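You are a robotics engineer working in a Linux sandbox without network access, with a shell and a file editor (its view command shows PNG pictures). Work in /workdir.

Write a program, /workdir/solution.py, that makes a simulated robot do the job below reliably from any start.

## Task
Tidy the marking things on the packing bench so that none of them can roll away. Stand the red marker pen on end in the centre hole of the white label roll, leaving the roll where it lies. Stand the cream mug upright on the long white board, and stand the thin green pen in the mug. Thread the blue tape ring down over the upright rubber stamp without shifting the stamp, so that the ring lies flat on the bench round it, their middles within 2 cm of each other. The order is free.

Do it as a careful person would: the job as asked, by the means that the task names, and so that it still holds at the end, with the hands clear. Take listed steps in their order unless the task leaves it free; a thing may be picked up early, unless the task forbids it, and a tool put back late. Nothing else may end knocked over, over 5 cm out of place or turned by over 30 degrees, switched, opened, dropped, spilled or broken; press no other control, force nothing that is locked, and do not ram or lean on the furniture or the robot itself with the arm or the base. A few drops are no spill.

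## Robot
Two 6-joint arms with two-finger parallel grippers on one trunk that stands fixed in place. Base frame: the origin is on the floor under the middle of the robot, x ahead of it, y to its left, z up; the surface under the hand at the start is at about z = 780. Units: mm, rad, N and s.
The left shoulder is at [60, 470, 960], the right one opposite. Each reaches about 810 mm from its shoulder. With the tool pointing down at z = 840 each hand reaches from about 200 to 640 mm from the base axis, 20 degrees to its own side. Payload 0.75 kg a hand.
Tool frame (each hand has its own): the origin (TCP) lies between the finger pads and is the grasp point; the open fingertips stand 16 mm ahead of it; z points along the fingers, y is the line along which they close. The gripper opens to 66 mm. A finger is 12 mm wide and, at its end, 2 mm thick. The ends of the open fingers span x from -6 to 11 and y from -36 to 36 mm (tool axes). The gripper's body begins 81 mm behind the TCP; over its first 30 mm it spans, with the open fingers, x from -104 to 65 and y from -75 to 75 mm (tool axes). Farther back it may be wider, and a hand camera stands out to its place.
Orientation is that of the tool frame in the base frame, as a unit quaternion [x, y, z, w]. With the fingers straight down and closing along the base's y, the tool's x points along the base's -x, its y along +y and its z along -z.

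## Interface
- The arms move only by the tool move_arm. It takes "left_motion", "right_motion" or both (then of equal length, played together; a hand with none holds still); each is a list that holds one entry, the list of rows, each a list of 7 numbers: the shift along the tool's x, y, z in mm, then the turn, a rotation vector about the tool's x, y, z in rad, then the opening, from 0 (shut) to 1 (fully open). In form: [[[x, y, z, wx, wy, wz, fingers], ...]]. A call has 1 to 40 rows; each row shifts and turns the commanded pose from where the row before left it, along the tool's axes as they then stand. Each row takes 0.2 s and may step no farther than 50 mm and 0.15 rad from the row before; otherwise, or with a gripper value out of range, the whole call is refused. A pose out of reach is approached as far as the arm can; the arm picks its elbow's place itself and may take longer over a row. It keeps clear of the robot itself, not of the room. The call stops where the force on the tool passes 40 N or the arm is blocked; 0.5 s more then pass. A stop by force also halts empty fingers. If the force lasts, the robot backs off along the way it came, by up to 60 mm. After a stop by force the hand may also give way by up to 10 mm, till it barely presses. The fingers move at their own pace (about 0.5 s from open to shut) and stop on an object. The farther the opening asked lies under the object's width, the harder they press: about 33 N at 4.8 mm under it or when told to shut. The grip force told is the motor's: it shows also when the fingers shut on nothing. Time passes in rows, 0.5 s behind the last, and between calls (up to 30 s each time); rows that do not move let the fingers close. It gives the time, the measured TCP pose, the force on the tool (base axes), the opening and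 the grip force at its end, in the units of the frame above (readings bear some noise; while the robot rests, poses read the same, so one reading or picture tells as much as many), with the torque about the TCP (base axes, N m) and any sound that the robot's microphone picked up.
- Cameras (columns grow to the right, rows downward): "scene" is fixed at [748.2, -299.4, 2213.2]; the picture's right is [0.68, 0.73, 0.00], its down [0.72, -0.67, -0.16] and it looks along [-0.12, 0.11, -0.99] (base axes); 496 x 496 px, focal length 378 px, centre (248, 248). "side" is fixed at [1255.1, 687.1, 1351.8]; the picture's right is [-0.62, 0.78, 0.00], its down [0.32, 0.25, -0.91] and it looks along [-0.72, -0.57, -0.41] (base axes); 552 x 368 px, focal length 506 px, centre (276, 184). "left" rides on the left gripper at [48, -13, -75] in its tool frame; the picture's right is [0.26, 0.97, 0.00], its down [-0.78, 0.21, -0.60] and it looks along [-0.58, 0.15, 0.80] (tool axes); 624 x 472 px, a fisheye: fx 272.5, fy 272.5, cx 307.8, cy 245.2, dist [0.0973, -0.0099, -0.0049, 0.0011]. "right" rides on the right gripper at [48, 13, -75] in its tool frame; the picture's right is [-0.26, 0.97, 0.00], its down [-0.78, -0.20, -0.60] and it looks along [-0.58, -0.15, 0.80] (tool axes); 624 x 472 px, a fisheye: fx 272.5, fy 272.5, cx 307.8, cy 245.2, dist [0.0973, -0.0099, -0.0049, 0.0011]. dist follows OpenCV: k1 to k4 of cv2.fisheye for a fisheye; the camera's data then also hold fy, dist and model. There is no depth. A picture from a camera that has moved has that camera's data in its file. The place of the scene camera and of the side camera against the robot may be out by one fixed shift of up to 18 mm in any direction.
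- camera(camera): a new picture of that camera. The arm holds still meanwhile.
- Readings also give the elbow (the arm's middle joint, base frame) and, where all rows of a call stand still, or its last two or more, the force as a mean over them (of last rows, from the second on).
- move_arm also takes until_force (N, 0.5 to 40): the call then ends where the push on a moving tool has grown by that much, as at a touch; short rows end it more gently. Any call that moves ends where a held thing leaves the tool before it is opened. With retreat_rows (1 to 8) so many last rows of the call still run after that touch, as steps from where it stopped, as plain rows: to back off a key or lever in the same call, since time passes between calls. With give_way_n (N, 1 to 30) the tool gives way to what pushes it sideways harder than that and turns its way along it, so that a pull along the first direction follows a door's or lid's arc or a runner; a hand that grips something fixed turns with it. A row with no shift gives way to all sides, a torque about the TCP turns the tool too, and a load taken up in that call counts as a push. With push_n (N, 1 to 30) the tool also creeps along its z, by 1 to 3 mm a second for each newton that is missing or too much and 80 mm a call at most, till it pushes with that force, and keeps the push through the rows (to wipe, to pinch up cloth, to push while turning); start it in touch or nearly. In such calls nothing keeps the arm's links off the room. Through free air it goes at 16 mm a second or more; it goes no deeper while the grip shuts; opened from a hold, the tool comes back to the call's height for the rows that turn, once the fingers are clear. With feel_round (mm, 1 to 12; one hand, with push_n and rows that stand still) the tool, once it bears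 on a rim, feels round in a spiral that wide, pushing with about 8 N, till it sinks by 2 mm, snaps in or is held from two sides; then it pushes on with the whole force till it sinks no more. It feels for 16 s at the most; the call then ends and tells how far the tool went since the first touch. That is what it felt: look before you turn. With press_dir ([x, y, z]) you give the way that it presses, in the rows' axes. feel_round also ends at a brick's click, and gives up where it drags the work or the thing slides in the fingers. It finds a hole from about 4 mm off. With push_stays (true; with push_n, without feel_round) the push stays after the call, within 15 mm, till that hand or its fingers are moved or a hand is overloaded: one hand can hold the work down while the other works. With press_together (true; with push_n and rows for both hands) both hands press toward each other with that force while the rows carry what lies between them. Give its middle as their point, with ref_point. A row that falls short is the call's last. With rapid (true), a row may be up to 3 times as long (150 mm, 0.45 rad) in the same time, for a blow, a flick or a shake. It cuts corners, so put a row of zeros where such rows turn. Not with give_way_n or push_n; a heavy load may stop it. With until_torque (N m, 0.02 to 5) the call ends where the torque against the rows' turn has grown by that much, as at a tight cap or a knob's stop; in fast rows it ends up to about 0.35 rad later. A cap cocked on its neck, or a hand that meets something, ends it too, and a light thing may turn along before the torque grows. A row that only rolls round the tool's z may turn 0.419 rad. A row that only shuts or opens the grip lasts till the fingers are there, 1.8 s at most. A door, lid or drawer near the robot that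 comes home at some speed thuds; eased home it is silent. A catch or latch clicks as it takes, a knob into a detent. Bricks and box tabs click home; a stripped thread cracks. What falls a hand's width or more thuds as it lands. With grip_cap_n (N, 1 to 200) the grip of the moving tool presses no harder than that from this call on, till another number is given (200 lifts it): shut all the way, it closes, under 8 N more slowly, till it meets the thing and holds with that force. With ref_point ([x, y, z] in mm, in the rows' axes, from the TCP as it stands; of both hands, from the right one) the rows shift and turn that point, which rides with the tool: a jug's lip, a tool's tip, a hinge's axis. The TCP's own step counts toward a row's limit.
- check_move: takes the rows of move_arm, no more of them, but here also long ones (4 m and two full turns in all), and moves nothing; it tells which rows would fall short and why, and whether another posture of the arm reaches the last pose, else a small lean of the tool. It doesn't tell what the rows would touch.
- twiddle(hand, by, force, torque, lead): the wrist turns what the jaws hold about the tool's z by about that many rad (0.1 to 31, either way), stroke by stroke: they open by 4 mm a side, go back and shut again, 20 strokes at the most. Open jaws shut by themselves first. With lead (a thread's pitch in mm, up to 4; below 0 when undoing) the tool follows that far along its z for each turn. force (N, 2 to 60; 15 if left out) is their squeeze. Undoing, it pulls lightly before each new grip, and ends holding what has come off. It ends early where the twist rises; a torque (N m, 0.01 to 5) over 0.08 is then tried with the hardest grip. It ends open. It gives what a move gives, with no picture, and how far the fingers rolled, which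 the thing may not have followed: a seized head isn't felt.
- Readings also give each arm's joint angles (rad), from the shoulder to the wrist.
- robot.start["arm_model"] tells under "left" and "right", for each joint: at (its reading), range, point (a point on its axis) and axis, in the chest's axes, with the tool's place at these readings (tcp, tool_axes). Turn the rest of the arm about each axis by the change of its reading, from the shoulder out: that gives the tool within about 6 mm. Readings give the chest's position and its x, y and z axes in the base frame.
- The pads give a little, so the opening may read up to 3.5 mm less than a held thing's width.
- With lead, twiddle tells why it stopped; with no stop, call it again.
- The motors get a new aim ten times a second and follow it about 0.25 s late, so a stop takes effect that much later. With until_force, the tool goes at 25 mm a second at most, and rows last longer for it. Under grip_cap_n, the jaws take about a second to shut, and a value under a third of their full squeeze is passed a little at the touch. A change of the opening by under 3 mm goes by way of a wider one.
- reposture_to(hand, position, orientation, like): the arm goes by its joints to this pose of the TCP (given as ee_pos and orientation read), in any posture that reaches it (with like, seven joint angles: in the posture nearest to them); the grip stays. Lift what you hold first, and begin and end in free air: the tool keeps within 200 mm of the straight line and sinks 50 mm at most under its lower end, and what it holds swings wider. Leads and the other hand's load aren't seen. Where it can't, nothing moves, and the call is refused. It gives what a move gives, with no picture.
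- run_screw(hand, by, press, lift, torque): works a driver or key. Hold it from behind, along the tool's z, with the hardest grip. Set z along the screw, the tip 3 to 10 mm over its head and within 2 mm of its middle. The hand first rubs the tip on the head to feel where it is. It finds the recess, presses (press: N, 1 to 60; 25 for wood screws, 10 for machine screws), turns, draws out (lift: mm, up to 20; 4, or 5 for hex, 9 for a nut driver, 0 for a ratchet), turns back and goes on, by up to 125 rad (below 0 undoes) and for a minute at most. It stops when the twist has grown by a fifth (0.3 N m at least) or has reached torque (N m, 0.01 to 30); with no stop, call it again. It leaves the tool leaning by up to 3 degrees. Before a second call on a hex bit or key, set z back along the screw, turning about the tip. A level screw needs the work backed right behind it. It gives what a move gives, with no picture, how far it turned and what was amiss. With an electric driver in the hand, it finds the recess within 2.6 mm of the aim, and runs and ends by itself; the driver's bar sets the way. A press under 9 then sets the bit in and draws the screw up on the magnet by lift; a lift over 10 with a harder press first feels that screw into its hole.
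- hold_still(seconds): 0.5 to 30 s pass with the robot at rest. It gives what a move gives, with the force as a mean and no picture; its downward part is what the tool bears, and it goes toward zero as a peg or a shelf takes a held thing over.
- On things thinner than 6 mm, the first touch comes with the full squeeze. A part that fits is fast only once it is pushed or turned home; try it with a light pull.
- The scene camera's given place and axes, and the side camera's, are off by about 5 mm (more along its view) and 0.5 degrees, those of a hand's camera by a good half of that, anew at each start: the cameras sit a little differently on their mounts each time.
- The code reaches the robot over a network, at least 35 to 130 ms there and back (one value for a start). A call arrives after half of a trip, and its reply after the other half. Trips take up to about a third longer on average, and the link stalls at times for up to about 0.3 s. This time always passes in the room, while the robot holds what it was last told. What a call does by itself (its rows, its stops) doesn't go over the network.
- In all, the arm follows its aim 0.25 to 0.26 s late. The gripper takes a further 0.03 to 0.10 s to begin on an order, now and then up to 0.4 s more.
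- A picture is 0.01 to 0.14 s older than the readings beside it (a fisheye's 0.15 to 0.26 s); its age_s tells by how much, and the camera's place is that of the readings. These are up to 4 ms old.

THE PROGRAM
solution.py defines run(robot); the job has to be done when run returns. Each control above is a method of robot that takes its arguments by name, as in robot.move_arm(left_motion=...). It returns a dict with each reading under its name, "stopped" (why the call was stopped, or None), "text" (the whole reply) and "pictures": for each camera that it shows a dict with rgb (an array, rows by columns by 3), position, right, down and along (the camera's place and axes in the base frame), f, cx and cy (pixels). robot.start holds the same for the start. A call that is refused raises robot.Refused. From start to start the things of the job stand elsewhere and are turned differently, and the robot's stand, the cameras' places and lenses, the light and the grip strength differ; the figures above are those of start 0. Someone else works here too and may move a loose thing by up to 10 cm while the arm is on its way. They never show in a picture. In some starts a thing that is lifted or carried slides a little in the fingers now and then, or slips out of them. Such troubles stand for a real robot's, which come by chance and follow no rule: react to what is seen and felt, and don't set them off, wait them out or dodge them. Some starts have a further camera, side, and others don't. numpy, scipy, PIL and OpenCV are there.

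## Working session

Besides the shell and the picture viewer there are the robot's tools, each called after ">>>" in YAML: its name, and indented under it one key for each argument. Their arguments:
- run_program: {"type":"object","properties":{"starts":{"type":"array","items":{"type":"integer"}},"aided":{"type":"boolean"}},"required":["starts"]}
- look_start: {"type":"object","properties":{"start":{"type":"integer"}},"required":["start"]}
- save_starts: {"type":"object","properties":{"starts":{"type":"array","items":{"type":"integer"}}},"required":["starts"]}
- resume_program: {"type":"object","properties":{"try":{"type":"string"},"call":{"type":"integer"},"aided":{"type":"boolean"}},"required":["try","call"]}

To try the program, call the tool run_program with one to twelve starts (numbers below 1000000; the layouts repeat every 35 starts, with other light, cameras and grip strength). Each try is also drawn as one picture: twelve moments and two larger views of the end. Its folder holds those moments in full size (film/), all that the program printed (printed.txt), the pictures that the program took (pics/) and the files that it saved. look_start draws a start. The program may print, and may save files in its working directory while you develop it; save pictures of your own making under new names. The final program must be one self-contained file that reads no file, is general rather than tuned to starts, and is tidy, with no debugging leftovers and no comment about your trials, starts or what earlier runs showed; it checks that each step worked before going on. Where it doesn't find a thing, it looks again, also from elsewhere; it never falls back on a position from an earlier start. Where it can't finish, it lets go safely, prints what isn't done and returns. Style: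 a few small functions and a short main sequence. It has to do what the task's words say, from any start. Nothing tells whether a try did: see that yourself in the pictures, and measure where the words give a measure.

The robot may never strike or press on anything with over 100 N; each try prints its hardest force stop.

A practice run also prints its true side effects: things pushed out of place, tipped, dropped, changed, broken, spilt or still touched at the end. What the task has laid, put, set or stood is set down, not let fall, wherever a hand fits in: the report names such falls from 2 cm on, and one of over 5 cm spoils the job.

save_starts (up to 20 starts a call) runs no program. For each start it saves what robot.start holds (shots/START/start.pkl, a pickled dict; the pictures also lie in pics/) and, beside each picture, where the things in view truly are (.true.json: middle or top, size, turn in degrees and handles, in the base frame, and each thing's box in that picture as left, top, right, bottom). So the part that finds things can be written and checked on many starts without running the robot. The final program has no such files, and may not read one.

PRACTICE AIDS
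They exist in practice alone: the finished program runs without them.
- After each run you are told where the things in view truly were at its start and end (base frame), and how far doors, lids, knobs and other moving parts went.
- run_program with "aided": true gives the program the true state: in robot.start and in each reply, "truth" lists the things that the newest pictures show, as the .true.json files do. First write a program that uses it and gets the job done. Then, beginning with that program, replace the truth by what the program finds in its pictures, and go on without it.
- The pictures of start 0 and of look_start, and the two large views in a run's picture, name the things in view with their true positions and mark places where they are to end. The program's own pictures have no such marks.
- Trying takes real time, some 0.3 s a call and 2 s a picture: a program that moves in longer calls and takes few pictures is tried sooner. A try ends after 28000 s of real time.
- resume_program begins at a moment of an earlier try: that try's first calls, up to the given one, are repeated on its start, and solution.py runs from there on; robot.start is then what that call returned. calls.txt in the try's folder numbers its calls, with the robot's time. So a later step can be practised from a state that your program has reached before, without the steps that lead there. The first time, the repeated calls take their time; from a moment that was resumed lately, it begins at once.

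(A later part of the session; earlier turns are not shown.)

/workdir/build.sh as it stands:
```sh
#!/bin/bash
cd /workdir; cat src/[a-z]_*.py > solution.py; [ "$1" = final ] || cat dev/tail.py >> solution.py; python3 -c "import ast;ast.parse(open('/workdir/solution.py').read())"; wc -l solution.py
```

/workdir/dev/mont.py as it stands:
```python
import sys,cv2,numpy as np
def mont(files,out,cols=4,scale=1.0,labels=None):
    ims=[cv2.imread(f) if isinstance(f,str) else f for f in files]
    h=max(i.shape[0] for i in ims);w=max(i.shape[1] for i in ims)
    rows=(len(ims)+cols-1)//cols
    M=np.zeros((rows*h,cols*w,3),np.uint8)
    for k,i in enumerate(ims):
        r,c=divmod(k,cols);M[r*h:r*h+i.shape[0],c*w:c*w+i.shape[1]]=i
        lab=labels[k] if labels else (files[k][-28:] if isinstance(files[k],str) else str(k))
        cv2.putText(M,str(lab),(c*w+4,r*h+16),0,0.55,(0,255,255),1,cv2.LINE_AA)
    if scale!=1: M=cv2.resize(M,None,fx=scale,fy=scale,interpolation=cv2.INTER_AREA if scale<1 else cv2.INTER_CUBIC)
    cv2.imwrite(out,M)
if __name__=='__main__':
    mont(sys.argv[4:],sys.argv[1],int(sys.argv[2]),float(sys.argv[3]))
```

```bash
cd /workdir && cat src/h_work.py; cat dev/tail.py; cat dev/drop.py; cat dev/mkdrop.sh dev/mkres.sh dev/ed.py dev/log.py dev/rl.py; ls dev runs | head -150
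```

```text
# ---------------------------------------------------------------- the job

Job = namedtuple("Job", "words grips goal")
JOBS = {
    "mug": Job("stand the mug on the board", rim_grips(), on_board()),
    "pen": Job("stand the pen in the mug", rod_grips(5, 5.5, {-45: 0.55, -37: 0.5, 37: 0, 45: 0.05}), in_mug()),
    "tape": Job("thread the tape ring over the stamp", inside_grips(), centred("stamp", 0, (105, 90, 27, 8))),
    "marker": Job("stand the marker in the roll", rod_grips(8.7, 7.5, {-10: 0.15, 5: 0, 16: 0.1, 35: 4}),
                  centred("roll", 67.5, (65, 50, 30))),
}


def best_plan(cell, name, pose, goal):
    plans = [choose(arm, pose, JOBS[name].grips, goal, cell.map.resting(name)) for arm in cell.arms.values()]
    return min(plans, key=lambda plan: plan.cost)


def stopover(cell, name):
    """Places on the bench, rated also by how well a thing can be taken on from there to its goal."""
    bench = on_bench(name, cell.map.resting(name))
    some = np.argsort(bench.costs, kind="stable")[:250:5]
    onward = [best_plan(cell, name, pose, JOBS[name].goal).cost for pose in bench.poses[some]]
    return bench._replace(poses=bench.poses[some], costs=bench.costs[some] + onward)


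def prepare(cell, name):
    """See a thing from close by and plan its way: to its goal, or to a place where it can be gripped anew."""
    cell.locate(JOBS[name].goal.target)
    for _ in range(3):
        cell.locate(name)
        expected = cell.map.pose(name)[:2, 3]
        if name not in cell.inspect(name, FROM_ABOVE, name):
            cell.map.forget(name)
        elif norm(cell.map.pose(name)[:2, 3] - expected) < 30:
            break
    cell.locate(name)
    goal = JOBS[name].goal
    plan = best_plan(cell, name, cell.map.pose(name), goal)
    if plan.grip is None:
        goal = stopover(cell, name)
        plan = best_plan(cell, name, cell.map.pose(name), goal)
    if plan.grip is None:
        cell.map.forget(JOBS[name].goal.target)
        raise Trouble(f"neither arm has a way to move the {name}")
    return plan, goal


def approach(cell, name, plan):
    """Bring the fingers to a thing, looking on the way; False if it is no longer where it was."""
    planned = cell.map.pose(name) @ plan.grip
    cell.use(plan.hand)
    cell.arm.opening = JOBS[name].grips.approach
    cell.travel(raised(planned, 35) @ frame(-50 * Z))
    for leeway, within in ((25, 8), (10, 2.5)):
        if name not in cell.look() or apart(cell.map.pose(name) @ plan.grip, planned) > leeway:
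            cell.move(raised(planned, 70))
            return False
        planned = cell.map.pose(name) @ plan.grip
        cell.settle(raised(planned, 32), within)
    cell.move(planned)
    if cell.tool[2, 3] > max(planned[2, 3] + 3, BENCH_Z + 20):
        cell.move(raised(cell.tool, (planned - cell.tool)[2, 3]))
    cell.look()
    return True


def is_held(cell, name):
    least, most = JOBS[name].grips.widths
    return name in cell.map.holder and least < cell.arm.width < most


def lift(cell, name):
    """Grip a thing and raise it a little; False if it slides too far in the fingers and is put back, or slips out."""
    rest_z = cell.map.pose(name)[2, 3]
    cell.arm.grip(JOBS[name].grips.hold)
    cell.map.hold(name, cell.hand)
    cell.gripped, width = cell.in_hand(name), cell.arm.width
    if is_held(cell, name):
        cell.rise(28)
        cell.look()
    if is_held(cell, name):
        slide = norm((inv(cell.gripped) - inv(cell.in_hand(name)))[:3, 3])
        if slide < 12 and abs(cell.arm.width - width) < 0.18 * width:
            return True
        cell.move(raised(cell.tool, rest_z - cell.map.pose(name)[2, 3] - 2), 0.3)
    let_go(cell, name)
    return False


def pick(cell, name):
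    """Take a thing firmly in one hand; returns the goal that it was gripped for."""
    for _ in range(4):
        plan, goal = prepare(cell, name)
        if approach(cell, name, plan) and lift(cell, name):
            return goal
    raise Trouble(f"the hand gets no hold of the {name}")


def confirm_target(cell, goal):
    """Make sure of the target's place from above it; False if the hand had to go elsewhere to see it."""
    if goal.target in cell.look() | {None} or goal.leeway > 4 and goal.target in cell.look(camera="scene"):
        return True
    if goal.target not in cell.inspect(goal.target, None, goal.target):
        cell.map.forget(goal.target)
        raise Trouble(f"the {goal.target} is not where it was seen")
    return False


def lower(cell, name, goal, plan):
    """Carry the held thing over its spot and lower it in stages; False if it swings, catches or is lost from sight."""
    def tool_at(height):
        pose = cell.map.resting().get(goal.target, frame()) @ plan.spot
        inwards = unit((cell.arm.shoulder - pose[:3, 3]) * [1, 1, 0])
        return frame(height * Z + max(height, 0) * goal.glide * inwards) @ pose @ inv(cell.in_hand(name, goal.slack))

    def has_swung():
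        if not is_held(cell, name):
            raise Trouble(f"the {name} has slipped out")
        return norm(step_between(inv(plan.grip), cell.in_hand(name, goal.slack))[3:]) > 0.2

    top, *stages = goal.stages
    cell.travel(tool_at(top))
    stayed = confirm_target(cell, goal)
    if has_swung():
        return False
    if not stayed:
        cell.travel(tool_at(top))
    for height in (*stages, -1.5 - goal.leeway / 2):
        cell.move(tool_at(height), 0.3)
        lost = name not in cell.look() and goal.narrow
        caught = (cell.tool - tool_at(max(height, 0)))[2, 3] > 6 + goal.leeway
        if (has_swung() or lost) and height > 20 or caught and height < top - 20:
            cell.rise(top - height)
            return False
        if height > 20:
            cell.settle(tool_at(height), goal.leeway)
    return True


def let_go(cell, name):
    """Open the fingers and take the hand away upwards."""
    if is_held(cell, name):
        cell.map.assume(name, cell.map.pose(name), LET_GO)
    else:
        cell.map.drop(name)
    cell.arm.grip(JOBS[name].grips.release)
    cell.rise(np.clip(BENCH_Z + 165 - cell.tool[2, 3], 45, 100))


def place(cell, name, goal):
    """Set the held thing down at a goal."""
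    for _ in range(4):
        grips = JOBS[name].grips._replace(tools=[inv(cell.in_hand(name, goal.slack))], costs=[0])
        plan = choose(cell.arm, None, grips, goal, cell.map.resting())
        if plan.spot is not None and lower(cell, name, goal, plan):
            return let_go(cell, name)
    raise Trouble(f"the {name} does not go down at its place")


def empty_hand(cell, name):
    """Lay what the hand still holds on a free place of the bench or, failing that, straight down."""
    if is_held(cell, name):
        try:
            cell.rise(40)
            return place(cell, name, on_bench(name, cell.map.resting()))
        except Trouble:
            if is_held(cell, name):
                drops = np.arange(0, 400, 2)
                gaps = clearance(apply(raised(cell.map.pose(name), -drops), hull(name)), cell.map.resting())
                cell.arm.drive([cell.joints(raised(cell.tool, -drops[np.argmax(gaps < 0)]))], 0.3)
    if name in cell.map.holder:
        let_go(cell, name)
    elif clearance(apply(cell.tool, cell.load()), cell.map.resting()) < 10:
        cell.rise(50)


def pen_shows_in_mug(cell):
    """Whether there is something green in the mug's mouth in the latest picture."""
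    mouth = np.vstack([circle(radius, 95, 4 * radius) for radius in range(2, 32, 2)])
    pose = inv(cell.map.camera(cell.view)) @ cell.map.pose("mug")
    red, green, _ = sample(cell.view.rgb, cell.view.project(apply(pose, mouth))).T
    greenness = (green - red) / (green + 20)
    return np.mean(greenness > np.median(greenness) + 0.12) > 0.006


def is_done(cell, name):
    """Look whether a thing that was last known near its goal now rests there; if it is not seen, it is forgotten."""
    goal = JOBS[name].goal
    if name not in cell.map.anchors or goal.target not in cell.map.anchors:
        return False
    spots = cell.map.pose(goal.target) @ goal.poses
    spot = spots[norm((spots - cell.map.pose(name)) * [30, 30, 30, 1], axis=(1, 2)).argmin()]
    if norm((spot - cell.map.pose(name))[:2, 3]) > 45:
        return False
    for lean, errors in ((FROM_ASIDE, AT_GOAL), (2 * FROM_ASIDE, NEAR_GOAL)):
        cell.map.assume(name, spot, errors)
        seen = cell.inspect(name, lean)
        if name == "pen" and "mug" in seen and pen_shows_in_mug(cell):
            return True
        if name != "pen" and name in seen:
            misses = (cell.map.pose(goal.target) @ goal.poses - cell.map.pose(name))[:, :3]
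            return np.min(norm(misses[..., 3] / [16, 16, 6], axis=1) + norm(misses[..., 2], axis=1)) < 1
    cell.map.forget(name)
    return False


def attempt(cell, name):
    """Move a thing once; returns whether it is at its goal afterwards."""
    for step in (lambda: place(cell, name, pick(cell, name)), lambda: empty_hand(cell, name), lambda: is_done(cell, name)):
        try:
            if step():
                return True
        except (Trouble, cell.robot.Refused) as trouble:
            print(f"While trying to {JOBS[name].words}: {trouble}")
    return False


def run(robot):
    cell, undone = Cell(robot), list(JOBS)
    for name in 2 * list(JOBS):
        ready = name in undone and JOBS[name].goal.target not in undone
        if ready and any(attempt(cell, name) for _ in range(3)):
            undone.remove(name)
    for name in undone:
        print(f"Not done: {JOBS[name].words}")
    with suppress(Trouble):
        cell.park(cell.hand)


# ---- development logging
import pickle as _pk, time as _tm, traceback as _tb, types as _ty
np.set_printoptions(precision=2,suppress=True,linewidth=200)
_TN={'tape':'masking tape','roll':'large label roll','stamp':'rubber stamp','marker':'marker pen','mug':'mug','board':'stop board','pen':'pen'}
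_L={'n':0,'truth':None,'looks':[],'call':0,'q':[]}
_log=open('log.txt','w');_print=print
def print(*a):
    _print(*a,file=_log,flush=True)
    t=' '.join(map(str,a))
    if not t.startswith(('#','PLAN','  ','DONE')) or 'sound' in t: _print(f"#{_L['call']}",t.split(': the force on')[0].split('; the comm')[0].replace('While trying to ','')[-90:])
class _Proxy:
    def __init__(s,r): s.r=r;s.start=r.start;s.Refused=r.Refused;_L['truth']=r.start.get('truth')
    def __getattr__(s,k):
        def f(**a):
            try: r=getattr(s.r,k)(**a)
            except s.Refused as e: print('REFUSED',k,e);raise
            _L['call']+=1
            if k=='camera': _L['truth']=r.get('truth')
            else:
                h=a.get('hand') or ('left' if 'left_motion' in a else 'right')
                who='/'.join(f.name for f in _tb.extract_stack()[-9:-1] if f.name not in('run','follow','g','drive','send','by_rows'))
                print(f"#{_L['call']} t={r['time_s']} {h[0]} {who} n={len(a.get(h+'_motion',[[]])[0])} p={r[h+'_ee_pos']} F={r[h+'_contact_force']} w={r[h+'_grip_width']} gf={r[h+'_grasp_force']}",r['stopped'] or '',[l for l in r['text'].split('\n') if 'sound' in l or 'short' in l] or '')
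            return r
        return f
def _err(M,n):
    P=M.pose(n);t=[t for t in _L['truth'] or [] if t['name']==_TN[n]]
    c=apply(P,{'mug':[18.5,0,47.5],'tape':[0,0,12.5],'roll':[0,0,21],'stamp':[0,0,39],'board':[0,0,8]}.get(n,[0,0,0]))[0]
    tl=np.degrees(np.arccos(np.clip(P[2,2],-1,1)))
    return (f"{np.round(c-t[0]['centre'],1)} tilt {tl:.0f}/{t[0].get('tilt')}" if t else f"at {c.round(1)} tilt {tl:.0f}")
_study=Cell.study;_fit=View.fit;_upd=Map.update
def _u(s,view,name,fit):
    _L['q'].append((name,round(float(fit.quality),2)));return _upd(s,view,name,fit)
Map.update=_u
def _s(s,view,sought):
    M=s.map;t=_tm.process_time();_L['q']=[]
    snap=dict(call=_L['call'],camera=view.camera,picture=view.picture,sought=list(sought),truth=_L['truth'],map=copy.deepcopy({k:v for k,v in vars(M).items() if k!='arms'}),arms={h:copy.deepcopy({k:v for k,v in vars(a).items() if k!='robot'}) for h,a in s.arms.items()})
    seen=_study(s,view,sought);snap['seen']=seen;_L['looks'].append(snap);q=dict(_L['q'])
    print(f"#{_L['call']} LOOK{len(_L['looks'])-1} {view.camera} {list(sought)} {_tm.process_time()-t:.1f}s fing={q.get(None)} | "+' | '.join(f"{n}{'*' if n in M.holder else ''} q{q.get(n)} {_err(M,n)}" for n in SHAPES if n in seen),'MISSED',[n for n in [*sought,*M.holder] if n not in seen] or '')
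    return seen
Cell.study=_s
_choose=choose
def _ln(T): return round(np.degrees(np.arccos(min(1,-T[2,2])))*np.sign(T[2,0]))
def choose(arm,pose,grips,goal,things):
    t=_tm.process_time();p=_choose(arm,pose,grips,goal,things)
    if p.grip is None: print('PLAN none',arm.hand,goal.target,f'{_tm.process_time()-t:.1f}s');return p
    T=arm.pose if pose is None else pose@p.grip;G=things.get(goal.target,frame())@p.spot@p.grip
    print('PLAN',arm.hand,goal.target,round(p.cost,2),'lean',_ln(T),inverse(arm.shoulder,T),'grip',p.grip[:3,3].round(),'->',G[:3,3].round(),_ln(G),inverse(arm.shoulder,G),f'{_tm.process_time()-t:.1f}s')
    return p
_move=Cell.move
def g(s,tool,*a,**k):
    r=_move(s,tool,*a,**k);T=s.tool
    print('     miss',(T-tool)[:3,3].round(1),(step_between(tool,T)[3:]*1e3).round(),'offs',(s.arm.offset*1e3).round(),'q',s.arm.q);return r
Cell.move=g
_prep=prepare
def prepare(c,n):
    _L['picks']=_L.get('picks','')+' '+n;return _prep(c,n)
_done=is_done
def is_done(c,n):
    r=_done(c,n);print('DONE?',n,r);return r
_run=run
def run(robot):
    try: _run(_Proxy(robot));_print('picks',_L.get('picks'))
    finally: _pk.dump(_L['looks'],open('looks.pkl','wb'))

# ---- development: forced drops
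_DROP=__DROP__;_ONLY=__ONLY__
for _n in list(JOBS):
    if _n not in _ONLY: del JOBS[_n]
_travel=Cell.travel;_send=Arm.send
def _tr(s,tool):
    for n in s.map.holder:
        if n in _DROP:
            _L.setdefault('rng',np.random.default_rng(int(abs(sum(s.robot.start['left_ee_pos'])+s.robot.start['pictures']['scene']['position'][0])*10)+__SEED__))
            _L['drop']=(n,_L['rng'].uniform(*_DROP.pop(n)))
    return _travel(s,tool)
def send(s,rows):
    if not _L.get('drop'): return _send(s,rows)
    n,f=_L.pop('drop');k=max(1,min(len(rows)-2,int(f*(len(rows)-1))));o=s.opening
    r=np.c_[rows,np.full(len(rows),o/66)][:k+2];r[k:,6]=(s.width+(-9 if n=='tape' else 9))/66
    rep=s.robot.move_arm(**{s.hand+'_motion':[r.tolist()]});_send(s,np.zeros((2,6)));s.command,s.offset,s.push=s.q,np.zeros(6),np.zeros(6)
    t=[t for t in s.robot.camera(camera='scene').get('truth') or [] if t['name']==_TN[n]]
    print('FORCED',n,round(f,2),s.pose[:3,3].round(),t and (np.round(t[0]['centre']),t[0].get('tilt')))
    return 'dropped'
Cell.travel=_tr;Arm.send=send
#!/bin/bash
cd /workdir; ./build.sh; sed "s/__DROP__/$1/; s/__ONLY__/'$2'/; s/__SEED__/${3:-0}/" dev/drop.py >> solution.py
#!/bin/bash
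# mkres.sh RUN LOOK  < body   : solution.py that resumes from a saved look (cell c, robot)
cd /workdir; ./build.sh >/dev/null
cat >> solution.py <<EOT

def _run(robot):
    s=_pk.load(open('/workdir/runs/$1/looks.pkl','rb'))[$2]
    c=Cell.__new__(Cell);c.arms={};c.robot=robot
    for h,d in s['arms'].items():
        a=Arm.__new__(Arm);vars(a).update(d);a.robot=robot;c.arms[h]=a
    c.map=Map(c.arms);vars(c.map).update(s['map']);c.hand=s['camera'] if s['camera']!='scene' else 'left'
    _L['truth']=s['truth'];_L['call']=s['call']
    c.study(View(s['camera'],s['picture']),s['sought'])
EOT
sed 's/^/    /' >> solution.py
def sub(f,a,b,n=1):
    f='/workdir/src/'+[x for x in __import__('os').listdir('/workdir/src') if x.startswith(f+'_')][0]
    s=open(f).read();assert s.count(a)>=1,(f,a);open(f,'w').write(s.replace(a,b) if n==0 else s.replace(a,b,n))
"""log.py RUN [from to]: compact log showing only the things of the current job"""
import sys,re
L=open(f'/workdir/runs/{sys.argv[1]}/log.txt').read().split('\n')
a,b=(int(sys.argv[2]),int(sys.argv[3])) if len(sys.argv)>2 else (0,9999)
pair={'board':'mug','mug':'pen','stamp':'tape','roll':'marker'};cur=['mug','board'];n=0;out=[]
for l in L:
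    m=re.match(r'#(\d+)',l)
    if m: n=int(m[1])
    m=re.search(r"LOOK\d+ \w+ \['(\w+)'\]",l)
    if m and '*' not in l:
        for t,o in pair.items():
            if o==m[1]: cur=[o,t]
    if not a<=n<=b or (l.startswith("PLAN") and len(out)>2 and all(x.startswith("PLAN") for x in out[-2:]) and "None" not in l): continue
    if 'LOOK' in l:
        l,ms=l.split('MISSED');p=l.split(' | ');l=re.sub(r' [\d.]+s fing=',' f',p[0])+' '+'|'.join(x for x in p[1:] if x.split(' ')[0].strip('*') in cur)+('MISSED'+ms if ms.strip() else '')
    l=l.replace('<lambda>/','').replace('<genexpr>/','').replace('attempt/','').replace('is_done/','').replace('inspect/look_at/','insp/')
    l=re.sub(r'(p|F)=\[([^\]]*)\]',lambda m:m[1]+str([round(float(x)) for x in m[2].split(',')]).replace(' ',''),l)
    l=re.sub(r' gf=\S+| t=\S+| n=\d+','',l);l=re.sub(r' +',' ',l).replace('[ ','[').replace(' ]',']')
    l=re.sub(r'stopped \(\w+ hand.*passed its limit.*','STOP',l);l=re.sub(r'stopped in row (\d+).*passed its limit.*',r'STOP@\1',l)
    if l.startswith(' miss'): out[-1]+=l.split(']')[0]+']'
    else: out.append(l)
print('\n'.join(out))
"""rl.py RUN i j k ... : replay looks offline and draw them"""
from lib import *
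def load(run):
    return pickle.load(open(glob.glob(f'/workdir/runs/{run}')[0]+'/looks.pkl','rb'))
def cell_of(s):
    s=copy.deepcopy(s);c=Cell.__new__(Cell);c.arms={}
    for h,d in s['arms'].items():
        a=Arm.__new__(Arm);vars(a).update(d);c.arms[h]=a
    c.map=Map(c.arms);c.map.merits=dict.fromkeys(SHAPES,0);vars(c.map).update(s['map'])
    return c,View(s['camera'],s['picture'])
def terr(M,n,truth):
    P=M.pose(n);t=[t for t in truth or [] if t['name']==TN[n]]
    c=apply(P,{'mug':[18.5,0,47.5],'tape':[0,0,12.5],'roll':[0,0,21],'stamp':[0,0,39],'board':[0,0,8]}.get(n,[0,0,0]))[0]
    return np.round(c-t[0]['centre'],1) if t else None
if __name__=='__main__':
    ims=[];labs=[]
    for a in sys.argv[1:]:
        if '_' in a: L=load(a);continue
        s=L[int(a)];c,v=cell_of(s);seen=c.study(v,s['sought'])
        print(a,s['call'],s['camera'],s['sought'],'was',s['seen'],'now',{n:terr(c.map,n,s['truth']) for n in seen})
        ims.append(draw(c.map,v));labs.append(f"{a} {' '.join(seen)}")
    mont(ims,'/workdir/view/a.png',min(3,len(ims)),1 if len(ims)>2 else 1.5,labs)
dev:
dbg.py
dims.py
drop.py
ed.py
errm.py
fing.py
fing2.py
fit_003_start0.pkl
fit_003_start35.pkl
fr.py
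fr2.py
fr3.py
fr4.py
kin.py
lib.py
log.py
mkdrop.sh
mkres.sh
mont.py
par.sh
pen.py
ra.py
res.py
rl.py
rq.py
sag.py
shape.py
summ.py
sysid.py
t_app.py
t_diag.py
t_far.py
t_held.py
t_hyp.py
t_inmug.py
t_mask.py
t_merit.py
t_mugq.py
t_mugslide.py
t_plan.py
t_seq.py
t_start.py
tail.py
views.pkl
vis0.py

runs:
002_start0
003_start0
003_start35
004_start0
004_start10
005_start2
005_start9
006_start0
006_start10
007_start1
007_start11
007_start2
007_start3
007_start4
007_start9
008_start10
008_start11
009_start0
009_start10
010_start10
010_start12
011_start17
011_start19
011_start2
011_start9
012_start9
013_start14
013_start19
013_start37
013_start5
013_start7
013_start9
014_start14
015_start9
016_start9
017_start14
017_start37
017_start9
018_start9
019_start9
020_start14
021_start12
021_start13
021_start37
021_start6
021_start8
021_start9
022_start15
022_start16
022_start18
022_start35
022_start36
022_start38
022_start39
022_start40
024_start36
024_start41
024_start42
024_start43
024_start44
024_start45
024_start46
024_start47
024_start48
024_start49
025_start44
026_start44
026_start50
026_start51
026_start52
026_start53
026_start54
026_start72
026_start79
027_start46
027_start49
027_start50
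027_start70
027_start71
027_start73
027_start74
027_start75
027_start76
027_start9
028_start70
028_start77
028_start78
028_start80
028_start81
028_start82
028_start83
028_start84
028_start85
028_start86
028_start87
028_start88
029_start105
029_start106
029_start107
029_start108
029_start109
029_start110
```

```bash
cd /workdir && ./build.sh final && grep -c "FORCED\|development" solution.py; for r in 105 107 110; do echo == $r; python3 dev/log.py 029_start$r | cut -c1-190 | awk '/FORCED/{f=1} f' | head -32; done
```

```text
1261 solution.py
0
== 105
FORCED mug 0.86 [600. 133. 931.] (array([605., 231., 811.]), 88)
While trying to stand the mug on the board: the left arm dropped
#26 l empty_hand/let_go/grip p[600,132,931] F[-18,14,-2] w=28.1 
#27 l let_go/rise/move p[599,131,965] F[-1,1,-9] w=28.1  miss [0.1 -2. -11.]
#28 l let_go/rise/move p[598,132,977] F[-2,2,-10] w=28.1  miss [-0.3 -0.8 1.]
#29 l insp/_tr/travel p[502,112,1061] F[18,-17,6] w=28.1 
#30 LOOK12 left [] f0.97 board q0.99 [-1.3 -3.1 -0.] tilt 0/0 
#31 l insp/_tr/travel p[478,116,1037] F[16,-17,3] w=28.1 
#32 LOOK13 left [] f0.95 board q0.95 [1.1 -3.3 -0.1] tilt 0/0 
DONE? mug False
#33 LOOK14 left ['mug'] f0.93 board q0.94 [2.3 -3.4 -0.1] tilt 0/0 MISSED ['mug']
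#34 LOOK15 scene ['mug'] fNone board q1.0 [1.8 -3.5 -0.1] tilt 0/0MISSED ['mug']
#35 l locate/look_at/_tr/travel p[290,42,1051] F[1,0,-9] w=28.1 
#36 LOOK16 left ['mug'] f0.95 board q0.98 [2.6 -3.5 -0.] tilt 0/0MISSED ['mug']
#37 LOOK17 scene ['mug'] fNone board q1.0 [2.1 -3.4 -0.] tilt 0/0MISSED ['mug']
#38 l locate/look_at/_tr/travel p[338,229,1067] F[12,-12,4] w=28.1 
#39 LOOK18 left ['mug'] f0.98 board q0.94 [2.2 -3.3 -0.] tilt 0/0MISSED ['mug']
#40 LOOK19 scene ['mug'] fNone board q1.0 [1.8 -3.2 0.] tilt 0/0MISSED ['mug']
#41 l locate/look_at/_tr/travel p[334,468,1063] F[14,-1,7] w=28.1 
#42 LOOK20 left ['mug'] f1.0 board q0.8 [1.7 -3.1 -0.] tilt 0/0 MISSED ['mug']
#43 LOOK21 scene ['mug'] fNone board q1.0 [1.4 -3. 0.] tilt 0/0MISSED ['mug']
#44 l locate/look_at/_tr/travel p[492,349,1060] F[-17,6,-7] w=28.1 
#45 LOOK22 left ['mug'] f1.0 board q0.94 [1.2 -3.1 0.] tilt 0/0 MISSED ['mug']
#46 LOOK23 scene ['mug'] fNone board q1.0 [0.9 -3. 0.] tilt 0/0MISSED ['mug']
#47 l locate/look_at/_tr/travel p[509,149,1051] F[-19,15,-10] w=28.1 
#48 LOOK24 left ['mug'] f0.98 board q0.97 [2.1 -3.2 -0.] tilt 0/0 MISSED ['mug']
#49 LOOK25 scene ['mug'] fNone board q1.0 [1.9 -3.1 -0.] tilt 0/0MISSED ['mug']
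#50 l use/park/_tr/travel p[272,566,1042] F[13,4,5] w=28.1 
#51 r locate/look_at/_tr/travel p[474,-186,1062] F[-12,-8,-5] w=66.0 
#52 LOOK26 right ['mug'] f1.0 board q0.95 [2.1 -3. -0.] tilt 0/0 MISSED ['mug']
#53 LOOK27 scene ['mug'] fNone board q1.0 [1.9 -3.1 -0.] tilt 0/0MISSED ['mug']
#54 r locate/look_at/_tr/travel p[329,-221,1066] F[14,11,4] w=66.0 
== 107
FORCED mug 0.54 [569. 193. 913.] (array([469., 191., 827.]), 0)
While trying to stand the mug on the board: the left arm dropped
#24 l empty_hand/let_go/grip p[569,193,913] F[-18,7,-2] w=28.0 
#25 l let_go/rise/move p[571,193,950] F[-2,0,-9] w=28.0  miss [2.1 0.3 -7.9]
DONE? mug False
#26 l insp/_tr/travel p[468,174,1047] F[13,-11,1] w=28.0 
#27 LOOK11 left ['mug'] f0.78 mug q0.98 [-3.8 1.2 0.7] tilt 0/0|board q1.0 [-2.5 4.9 -1.] tilt 0/0
#28 l insp/_tr/travel p[444,180,1061] F[-1,0,-9] w=28.0 
#29 LOOK12 left ['mug'] f0.7 mug q0.86 [-4.2 1.5 0.9] tilt 0/0|board q1.0 [-2.9 4.7 -1.] tilt 0/0
PLAN left board 4.98 lean -30 [-0.66 0.36 1.84 0.63 0.65 -1.24] grip [-6. -35. 89.] -> [711. 225. 891.] -45 [-0.44 0.9 0.91 0.47 0.65 -0.67] 2.5s
PLAN none right board 0.0s
#30 l pick/approach/_tr/travel p[453,222,954] F[12,-12,-1] w=36.0 
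#31 LOOK13 left [] f0.95 mug q0.96 [-3.8 1.9 0.9] tilt 0/0|board q0.98 [-3. 4.8 -1.1] tilt 0/0 
#32 l approach/settle/move p[477,225,905] F[-3,1,6] w=36.0  miss [-1.8 -0.5 -1.4]
#33 LOOK14 left [] f1.0 mug q0.97 [-3.8 2. 0.9] tilt 0/0|board q0.98 [-2.9 4.8 -1.2] tilt 0/0 
#34 l pick/approach/move p[480,225,875] F[1,-2,6] w=36.0  miss [1.6 -0.5 1.]
#35 LOOK15 left [] f1.0 mug q0.88 [-3.8 2.2 1.] tilt 0/0|board q1.0 [-2.9 4.9 -1.2] tilt 0/0 
#36 l pick/lift/grip p[480,226,874] F[-3,2,6] w=5.9 
#37 l lift/rise/move p[480,227,898] F[1,-1,-13] w=5.9  miss [-0.8 1.5 -4.9]
#38 LOOK16 left [] f0.67 mug* q0.88 [-4.2 2.8 0.3] tilt 1/1 
PLAN left board 4.28 lean -31 [-0.67 0.31 1.81 0.58 0.69 -1.26] grip [-6. -35. 90.] -> [711. 225. 892.] -45 [-0.44 0.89 0.91 0.46 0.65 -0.66] 0.0s
#39 l place/lower/_tr/travel p[689,222,931] F[-23,11,-2] w=5.6 
#40 LOOK17 left [] f0.67 mug* q0.88 [-4.1 5.2 -0.5] tilt 18/16|board q0.98 [-3. 4.9 -1.2] tilt 0/0 
#41 l place/lower/move p[709,214,899] F[-13,6,3] w=5.5  miss [2.4 -1.7 6.7]
#42 LOOK18 left [] f0.68 mug* q0.88 [-4.5 5.4 -1.1] tilt 19/17|board q0.96 [-2.9 4.9 -1.2] tilt 0/0 
#43 l place/let_go/grip p[710,214,900] F[-10,4,2] w=27.5 
#44 l let_go/rise/move p[710,215,954] F[-1,0,-10] w=27.5  miss [0.4 0.3 1.3]
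#45 l insp/_tr/travel p[620,214,1040] F[23,-11,3] w=27.5 
#46 LOOK19 left [] f1.0 mug q0.89 [-6.5 6.5 -0.9] tilt 2/0|board q0.85 [-3.7 3.1 -1.3] tilt 0/0 
DONE? mug True
#47 l insp/_tr/travel p[314,36,972] F[2,-4,4] w=27.5 
#48 LOOK20 left ['pen'] f0.87 mug q0.68 [-6.1 5.9 -1.1] tilt 2/0|pen q0.96 [0.7 -1.2 -0.1] tilt 90/0 
== 110
FORCED mug 0.89 [658. 262. 912.] (array([671., 295., 845.]), 0)
While trying to stand the mug on the board: the left arm dropped
#17 l empty_hand/let_go/grip p[658,262,912] F[-18,5,0] w=28.1 
#18 l let_go/rise/move p[658,261,948] F[-5,1,-9] w=28.1  miss [1.3 -1.4 -8.2]
#19 l insp/_tr/travel p[605,341,1051] F[9,-2,-2] w=28.1 
#20 LOOK8 left [] f1.0 mug q0.8 [2.3 -1.5 -0.5] tilt 2/0|board q0.96 [1.8 -1.3 -1.] tilt 0/0 
DONE? mug False
#21 l insp/_tr/travel p[568,289,1047] F[-12,7,-9] w=28.1 
#22 LOOK9 left ['mug'] f1.0 mug q0.77 [2.5 -0.7 -0.6] tilt 2/0|board q0.93 [2.3 -1.3 -1.] tilt 0/0 
PLAN left board 2.03 lean -36 [-0.32 0.66 1.3 0.54 0.72 -0.99] grip [-36. 0. 90.] -> [701. 316. 886.] -35 [-0.33 0.86 0.92 0.4 0.87 -0.74] 0.1s
PLAN none right board 0.0s
#23 l pick/approach/_tr/travel p[627,340,957] F[0,0,6] w=35.9 
#24 LOOK10 left [] f0.92 mug q0.91 [1.7 -0.8 -0.3] tilt 2/0 
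#25 l approach/settle/move p[653,352,918] F[-20,5,0] w=35.9  miss [1.6 0.3 1.3]
#26 LOOK11 left [] f0.9 mug q0.87 [1.8 -0.9 -0.3] tilt 2/0 
#27 l pick/approach/move p[653,354,886] F[0,0,4] w=35.9  miss [1. 1.5 -0.]
#28 LOOK12 left [] f0.92 mug q0.85 [1.2 -0.6 -0.2] tilt 2/0 
#29 l pick/lift/grip p[653,354,886] F[7,-3,7] w=6.7 
#30 l lift/rise/move p[652,354,908] F[-2,2,-13] w=6.3  miss [-0.5 1.8 -4.5]
#31 LOOK13 left [] fNone mug* q0.9 [2.1 -0.1 0.9] tilt 2/1 
PLAN left board 0.87 lean -34 [-0.31 0.63 1.26 0.48 0.82 -0.94] grip [-36. 1. 89.] -> [701. 316. 885.] -35 [-0.33 0.86 0.92 0.41 0.87 -0.74] 0.0s
#32 l place/lower/_tr/travel p[676,326,920] F[-26,9,-6] w=6.3 
#33 LOOK14 left [] fNone mug* q0.86 [2.3 -0.8 1.1] tilt 1/2 
#34 LOOK15 scene [] fNone board q1.0 [1.6 -0.6 -1.] tilt 0/0MISSED ['mug']
#35 l place/lower/move p[702,319,886] F[-29,8,1] w=6.3  miss [2.8 -1.4 7.7]
#36 LOOK16 left [] fNone mug* q0.86 [1.5 0. 0.9] tilt 2/0 
#37 l place/let_go/grip p[702,320,885] F[-23,7,0] w=28.1 
#38 l let_go/rise/move p[701,321,946] F[-6,1,-9] w=28.1  miss [-0.4 2.6 2.9]
#39 l insp/_tr/travel p[618,303,1052] F[15,-6,0] w=28.1 
#40 LOOK17 left [] f0.98 mug q0.87 [1.5 -0.4 -0.3] tilt 2/0|board q0.97 [0.8 0.3 -1.] tilt 0/0 
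DONE? mug True
#41 l insp/_tr/travel p[312,10,964] F[-6,10,-2] w=28.1 
```

>>> run_program:
  starts: [89]

```text
start 89: the program ran to its end; ended at 210 s after 100 calls; force stops 0; side effects: none; picture: runs/030_start89/film.png
truly, at the start (base frame, mm): marker pen middle [363.0, 156.0, 789.0], turned 71.0 degrees; large label roll middle [460.0, 150.0, 801.0], turned -90.0 degrees; mug middle [391.0, 484.0, 827.0], turned -69.0 degrees; stop board middle [724.0, 139.0, 788.0], turned 147.0 degrees; pen middle [301.0, 17.0, 785.0], turned -170.0 degrees; masking tape middle [354.0, -251.0, 792.0], turned -86.0 degrees; packing bench top top [600.0, -340.0, 780.0], turned -90.0 degrees; rubber stamp middle [386.0, -131.0, 819.0], turned -90.0 degrees; backing paper strip middle [535.0, 100.0, 780.0], its own corners [[507.0, 182.0, 780.0], [534.0, 14.0, 781.0], [563.0, 18.0, 781.0], [537.0, 186.0, 780.0]], 100% lying open
truly, at the end (base frame, mm): marker pen middle [458.0, 148.0, 847.0], turned 46.0 degrees; large label roll middle [460.0, 150.0, 801.0], turned -90.0 degrees; mug middle [697.0, 87.0, 843.0], turned -36.0 degrees; stop board middle [724.0, 139.0, 788.0], turned 147.0 degrees; pen middle [691.0, 78.0, 869.0], turned -51.0 degrees; masking tape middle [387.0, -130.0, 792.0], turned -65.0 degrees; packing bench top top [600.0, -340.0, 780.0], turned -90.0 degrees; paper scrap middle [519.0, -718.0, 780.0], turned -90.0 degrees
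truly, parts that move: bulb box flap turns from 0 (shut) to 150 (open) degrees: 0 at the start, 0 to 0 on the way, 0 at the end; bulb box flap turns from 0 (shut) to 150 (open) degrees: 0 at the start, 0 to 0 on the way, 0 at the end; bulb box flap turns from 0 (shut) to 150 (open) degrees: 0 at the start, 0 to 0 on the way, 0 at the end; bulb box flap turns from 0 (shut) to 150 (open) degrees: 0 at the start, 0 to 0 on the way, 0 at the end
```

```bash
cd /workdir && python3 dev/log.py 029_start107 58 85 | cut -c1-190; echo; python3 dev/log.py 029_start110 52 80 | cut -c1-190; cat dev/lib.py
```

```text
#58 LOOK24 left [] f0.75 pen* q0.87 [0.8 -0.7 0.6] tilt 88/11 
PLAN left mug 0.75 lean 15 [-0.94 0.75 1.24 -0.28 1.22 -1.24] grip [-11. -1. -43.] -> [722. 196. 917.] -79 [-0.52 0.9 1.16 2.05 0.54 -2.24] 0.0s
#59 l place/lower/_tr/travel p[559,112,924] F[-13,12,1] w=20.2 
#60 l place/lower/_tr/travel p[561,112,924] F[-7,5,3] w=0.0 
FORCED pen 0.43 [561. 112. 924.] (array([508., 54., 785.]), 178)
While trying to stand the pen in the mug: the left arm dropped
#62 l empty_hand/let_go/grip p[562,111,925] F[5,-5,5] w=32.0 
#63 l let_go/rise/move p[564,112,959] F[-1,1,-9] w=32.0  miss [1.1 0.6 -11.1]
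#64 l let_go/rise/move p[563,111,971] F[5,-4,-7] w=32.0  miss [0.1 0. 0.6]
DONE? pen False
#65 l insp/_tr/travel p[528,170,964] F[22,-12,2] w=32.0 
#66 LOOK25 left ['pen'] f0.93 mug q0.68 [-6.2 6.6 -0.5] tilt 2/0|pen q0.95 [-2.1 3.2 -0.1] tilt 90/178 
#67 l insp/_tr/travel p[490,123,962] F[20,-13,2] w=32.0 
#68 LOOK26 left ['pen'] f0.85 pen q0.91 [-1.9 3.5 -0.1] tilt 90/178 
PLAN none left mug 0.0s
PLAN none right mug 0.0s
PLAN none left None 0.0s
PLAN none right None 0.0s
While trying to stand the pen in the mug: neither arm has a way to move the pen
DONE? pen False
#69 LOOK27 left ['mug'] f0.85 board q0.98 [-3. 3.2 -1.2] tilt 0/0MISSED ['mug']
#70 LOOK28 scene ['mug'] fNone board q0.93 [-3.2 2.9 -1.2] tilt 0/0MISSED ['mug']
#71 l locate/look_at/_tr/travel p[349,66,1055] F[6,-6,-3] w=32.0 
#72 LOOK29 left ['mug'] f0.97 board q1.0 [-3.1 3.1 -1.2] tilt 0/0MISSED ['mug']
#73 LOOK30 scene ['mug'] fNone board q0.93 [-3.2 2.9 -1.2] tilt 0/0MISSED ['mug']
#74 l locate/look_at/_tr/travel p[330,231,1065] F[12,-12,3] w=32.0 
#75 LOOK31 left ['mug'] f0.87 MISSED ['mug']
#76 LOOK32 scene ['mug'] fNone board q0.93 [-3.3 2.7 -1.2] tilt 0/0MISSED ['mug']
#77 l locate/look_at/_tr/travel p[330,464,1067] F[13,-1,6] w=32.0 
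#78 LOOK33 left ['mug'] f0.65 MISSED ['mug']
#79 LOOK34 scene ['mug'] fNone board q0.93 [-3.3 2.7 -1.2] tilt 0/0MISSED ['mug']
#80 l locate/look_at/_tr/travel p[505,381,1057] F[-16,3,-6] w=32.0 
#81 LOOK35 left ['mug'] f1.0 MISSED ['mug']
#82 LOOK36 scene ['mug'] fNone board q0.93 [-3.5 2.7 -1.2] tilt 0/0MISSED ['mug']
#83 l locate/look_at/_tr/travel p[525,177,1053] F[-19,11,-8] w=32.0 
#84 LOOK37 left ['mug'] f0.92 board q0.78 [-3.6 2.8 -1.2] tilt 0/0MISSED ['mug']
#85 LOOK38 scene ['mug'] fNone board q0.93 [-3.7 2.8 -1.2] tilt 0/0MISSED ['mug']

#52 LOOK22 left [] f0.62 pen* q0.8 [0.9 1.8 1.5] tilt 89/4 
PLAN left mug 0.5 lean 8 [-1.24 0.71 1.3 0.14 1.07 1.87] grip [-10. -1. -40.] -> [707. 281. 916.] -77 [-0.05 0.91 1.14 -1.65 0.9 2.01] 0.0s
#53 l place/lower/_tr/travel p[525,65,934] F[-10,7,2] w=19.6 
#54 l place/lower/_tr/travel p[527,66,936] F[-22,12,-1] w=0.0 
FORCED pen 0.55 [527. 66. 936.] (array([474., 23., 785.]), 18)
While trying to stand the pen in the mug: the left arm dropped
#56 l empty_hand/let_go/grip p[527,66,936] F[-2,2,2] w=31.8 
#57 l let_go/rise/move p[529,65,974] F[-6,1,-9] w=31.8  miss [2.4 -1.4 -5.6]
DONE? pen False
#58 l insp/_tr/travel p[468,76,960] F[13,-13,0] w=31.8 
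#59 LOOK23 left ['pen'] f1.0 pen q0.73 [23.4 29.1 0.] tilt 90/18 
#60 l insp/_tr/travel p[425,57,956] F[15,-18,0] w=31.8 
#61 LOOK24 left ['pen'] f0.83 pen q0.69 [23.3 28.9 -0.] tilt 90/18 
PLAN none left mug 0.0s
PLAN none right mug 0.0s
PLAN none left None 0.0s
PLAN right None 4.69 lean -30 [0.87 0.89 1.14 0.02 0.59 -0.04] grip [-11. 0. -42.] -> [286. -36. 796.] -30 [0.9 0.61 1.69 0.73 0.77 -1.72] 0.0s
#62 l use/park/_tr/travel p[266,550,1038] F[11,4,5] w=31.8 
#63 r pick/approach/_tr/travel p[449,4,870] F[-10,-13,2] w=34.0 
#64 LOOK25 right [] f0.98 mug q0.85 [3.3 0.6 -0.] tilt 2/0
#65 r pick/approach/move p[468,19,861] F[-13,-16,0] w=34.0  miss [-0.6 1.1 -2.]
#66 r insp/_tr/travel p[467,-50,939] F[17,15,0] w=34.0 
#67 LOOK26 right ['pen'] f0.97 pen q0.69 [25.5 30.5 -0.] tilt 90/18 
PLAN none left mug 0.0s
PLAN none right mug 0.0s
PLAN none left None 0.0s
PLAN right None 4.7 lean -30 [0.87 0.9 1.12 0.02 0.6 -0.04] grip [-11. 0. -42.] -> [286. -36. 796.] -30 [0.9 0.61 1.69 0.73 0.77 -1.72] 0.0s
#68 r pick/approach/_tr/travel p[454,1,868] F[1,1,5] w=34.0 
#69 LOOK27 right [] f0.98 mug q0.85 [3.3 1.1 0.1] tilt 1/0|pen q0.6 [25.7 30.7 -0.] tilt 90/18 
#70 r approach/settle/move p[467,22,827] F[-12,-16,4] w=34.0  miss [-2. 1.4 1.5]
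#71 LOOK28 right [] f1.0 mug q0.88 [2.9 1.1 0.1] tilt 1/0
#72 r pick/approach/move p[471,21,867] F[0,0,-8] w=34.0  miss [1.4 0.2 4.6]
#73 r insp/_tr/travel p[468,-46,936] F[16,16,-2] w=34.0 
#74 LOOK29 right ['pen'] f0.95 pen q0.69 [25.9 30.8 -0.] tilt 90/18 
PLAN none left mug 0.0s
PLAN none right mug 0.0s
PLAN none left None 0.0s
PLAN right None 4.71 lean -30 [0.87 0.9 1.12 0.02 0.6 -0.03] grip [-11. 0. -42.] -> [286. -36. 796.] -30 [0.9 0.61 1.69 0.73 0.77 -1.72] 0.0s
#75 r pick/approach/_tr/travel p[452,1,867] F[-2,-4,4] w=34.0 
#76 LOOK30 right [] f0.98 mug q0.86 [2.7 0.8 0.1] tilt 1/0
#77 r pick/approach/move p[470,21,864] F[-14,-18,0] w=34.0  miss [0.5 1.1 1.2]
#78 r insp/_tr/travel p[469,-48,940] F[14,13,-2] w=34.0 
#79 LOOK31 right ['pen'] f0.97 pen q0.72 [25.9 30.9 -0.] tilt 90/18 
PLAN none left mug 0.0s
PLAN none right mug 0.0s
PLAN none left None 0.0s
PLAN right None 4.71 lean -30 [0.87 0.9 1.12 0.01 0.6 -0.03] grip [-11. 0. -42.] -> [286. -36. 796.] -30 [0.9 0.61 1.69 0.73 0.77 -1.72] 0.0s
#80 r pick/approach/_tr/travel p[451,1,864] F[-6,-9,2] w=34.0 
import os;os.environ["OPENBLAS_NUM_THREADS"]="1"
import glob,pickle,json,sys,os,time
src=''.join(open(f).read() for f in sorted(glob.glob('/workdir/src/[a-z]_*.py')))
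open('/tmp/libsrc.py','w').write(src)
exec(compile(src,'/tmp/libsrc.py','exec'))
np.set_printoptions(precision=2,suppress=True,linewidth=220)
from mont import mont
TN={'tape':'masking tape','roll':'large label roll','stamp':'rubber stamp','marker':'marker pen','mug':'mug','board':'stop board','pen':'pen'}
class FakeArm:
    def __init__(s,h,st):
        s.hand=h;m=st['arm_model'][h];s.shoulder=np.array(m['point'][1])+[0,0,960];s.play=np.zeros(6)
        s.mount=inv(frame(np.array(m['tcp'])+[0,0,960],Rotation.from_matrix(np.array(m['tool_axes']).T).as_matrix()))@View(h,st['pictures'][h]).read_pose;s.q=None
    def see(s,v,w=66):
        s.pose=v.read_pose@inv(s.mount);q=inverse(s.shoulder,s.pose)
        if s.q is not None: s.play=np.clip(s.play+(q-s.q)/.01,-1,1)
        s.q=q
def truthxy(t):
    p=np.array(t['centre'][:2]);a=np.radians(t['yaw'])
    if t['name']=='mug': p=p-18.5*np.array([np.cos(a),np.sin(a)])
    return p,t['yaw']
def err(M,n,T):
    if n not in M.anchors: return f'{n}:MISSING'
    if TN[n] not in T: return f'{n}:?'
    P=M.pose(n)@inv(SHAPES[n].rest);p,y=truthxy(T[TN[n]]);k=360/SHAPES[n].symmetry
    dy=(np.degrees(np.arctan2(P[1,0],P[0,0]))-y+k/2)%k-k/2
    d=P[:2,3]-p
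    return f'{n}:{d[0]:.0f},{d[1]:.0f}'+(f',{dy:.0f}d' if k>10 else '')
def draw(M,v,s=1):
    im=cv2.resize(v.picture['rgb'][...,::-1].copy(),None,fx=s,fy=s,interpolation=cv2.INTER_CUBIC)
    for c in cv2.findContours(cv2.resize((v.free>.5).astype('u1'),None,fx=s,fy=s),cv2.RETR_LIST,cv2.CHAIN_APPROX_NONE)[0]: cv2.polylines(im,[c],True,(0,140,255))
    for n in M.anchors:
        T=inv(M.camera(v))@M.pose(n);rows,_=M.outline(v,n)(T)
        for p in (v.project(apply(T,rows[:,:3]))+.5)*s-.5: cv2.circle(im,(int(p[0]*16),int(p[1]*16)),12,(255,0,255),-1,cv2.LINE_AA,4)
    return im
cv2.setNumThreads(1)
class FakeRobot:
    def __init__(s,n): s.start=pickle.load(open(f'/workdir/shots/{n}/start.pkl','rb'))
```

View /workdir/runs/030_start89/film.png

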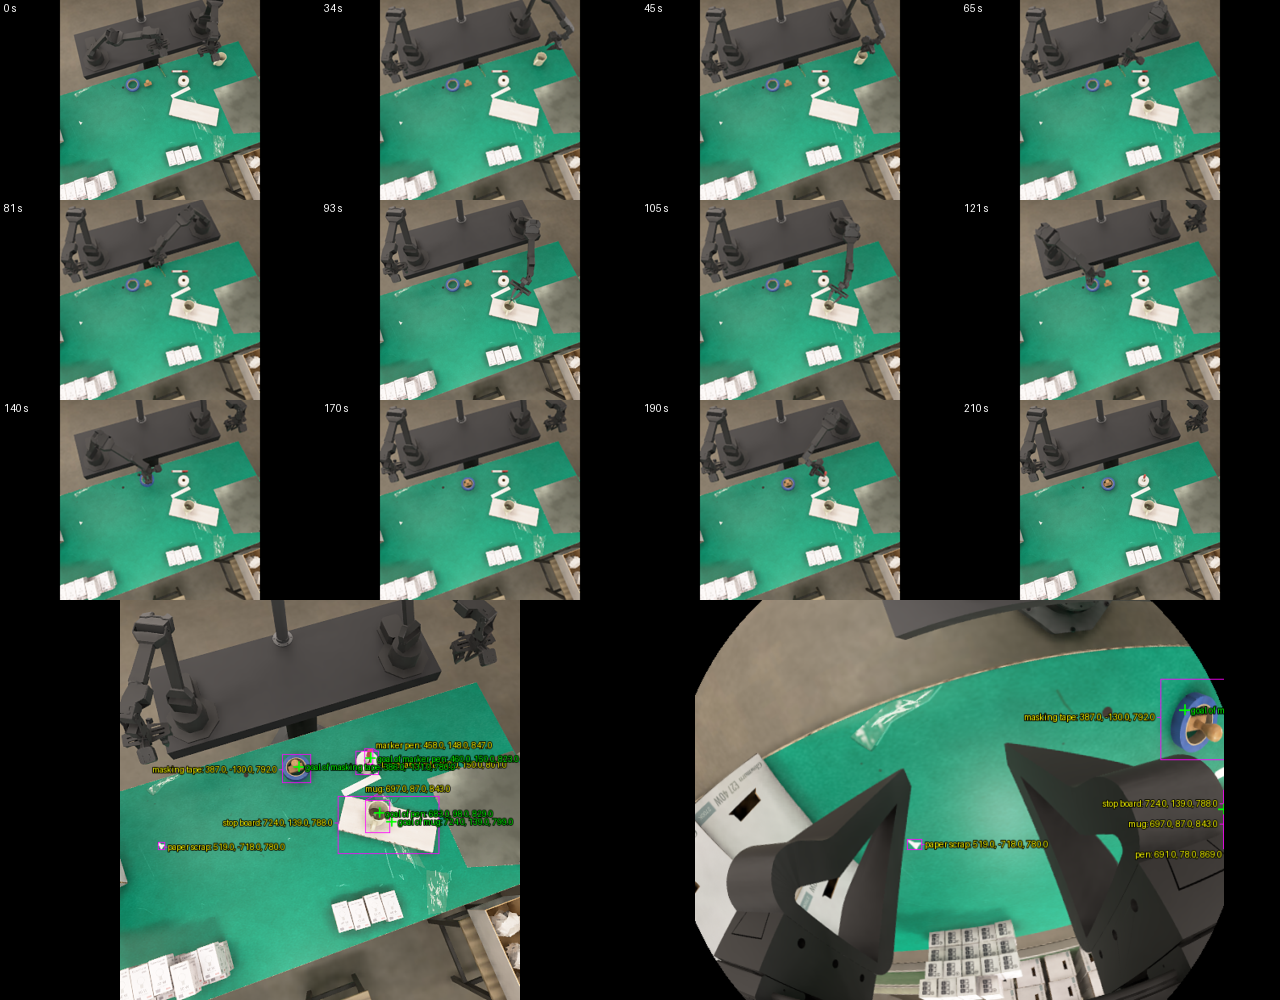

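```bash
cd /workdir/dev && timeout 300 python3 rl.py 029_start107 25 26 029_start110 23 24 029_start105 12 029_start108 9 2>&1 | cut -c1-200
```

```text
25 66 left ['pen'] was {'board', 'roll', 'pen', 'mug', 'marker'} now {'board': array([-3. ,  3.3, -1.2]), 'roll': array([-1.5,  0.3, -0.6]), 'pen': array([-2.1,  3.2, -0.1]), 'mug': array([-6.2,  6.6,
26 68 left ['pen'] was {'board', 'stamp', 'roll', 'pen', 'tape'} now {'board': array([-3.1,  3.2, -1.2]), 'stamp': array([ 0.4, -0.1, -0. ]), 'roll': array([-1.7,  0.3, -0.7]), 'pen': array([-1.9,  3.
23 59 left ['pen'] was {'stamp', 'pen', 'marker', 'roll'} now {'pen': array([23.4, 29.1,  0. ]), 'stamp': array([2. , 0.3, 0. ]), 'marker': array([ 1.7,  0.5, -0.6]), 'roll': array([ 2.4,  0.9, -0.2])
24 61 left ['pen'] was {'tape', 'pen', 'stamp', 'roll'} now {'pen': array([23.3, 28.9, -0. ]), 'stamp': array([ 2. ,  0.3, -0. ]), 'roll': array([ 2.4,  0.9, -0.2]), 'tape': array([1.4, 0.2, 0.5])}
12 30 left [] was {'board'} now {'board': array([-1.3, -3.1, -0. ])}
9 14 left [] was {'mug'} now {'mug': array([ 9.8, -4.7,  1.3])}
```

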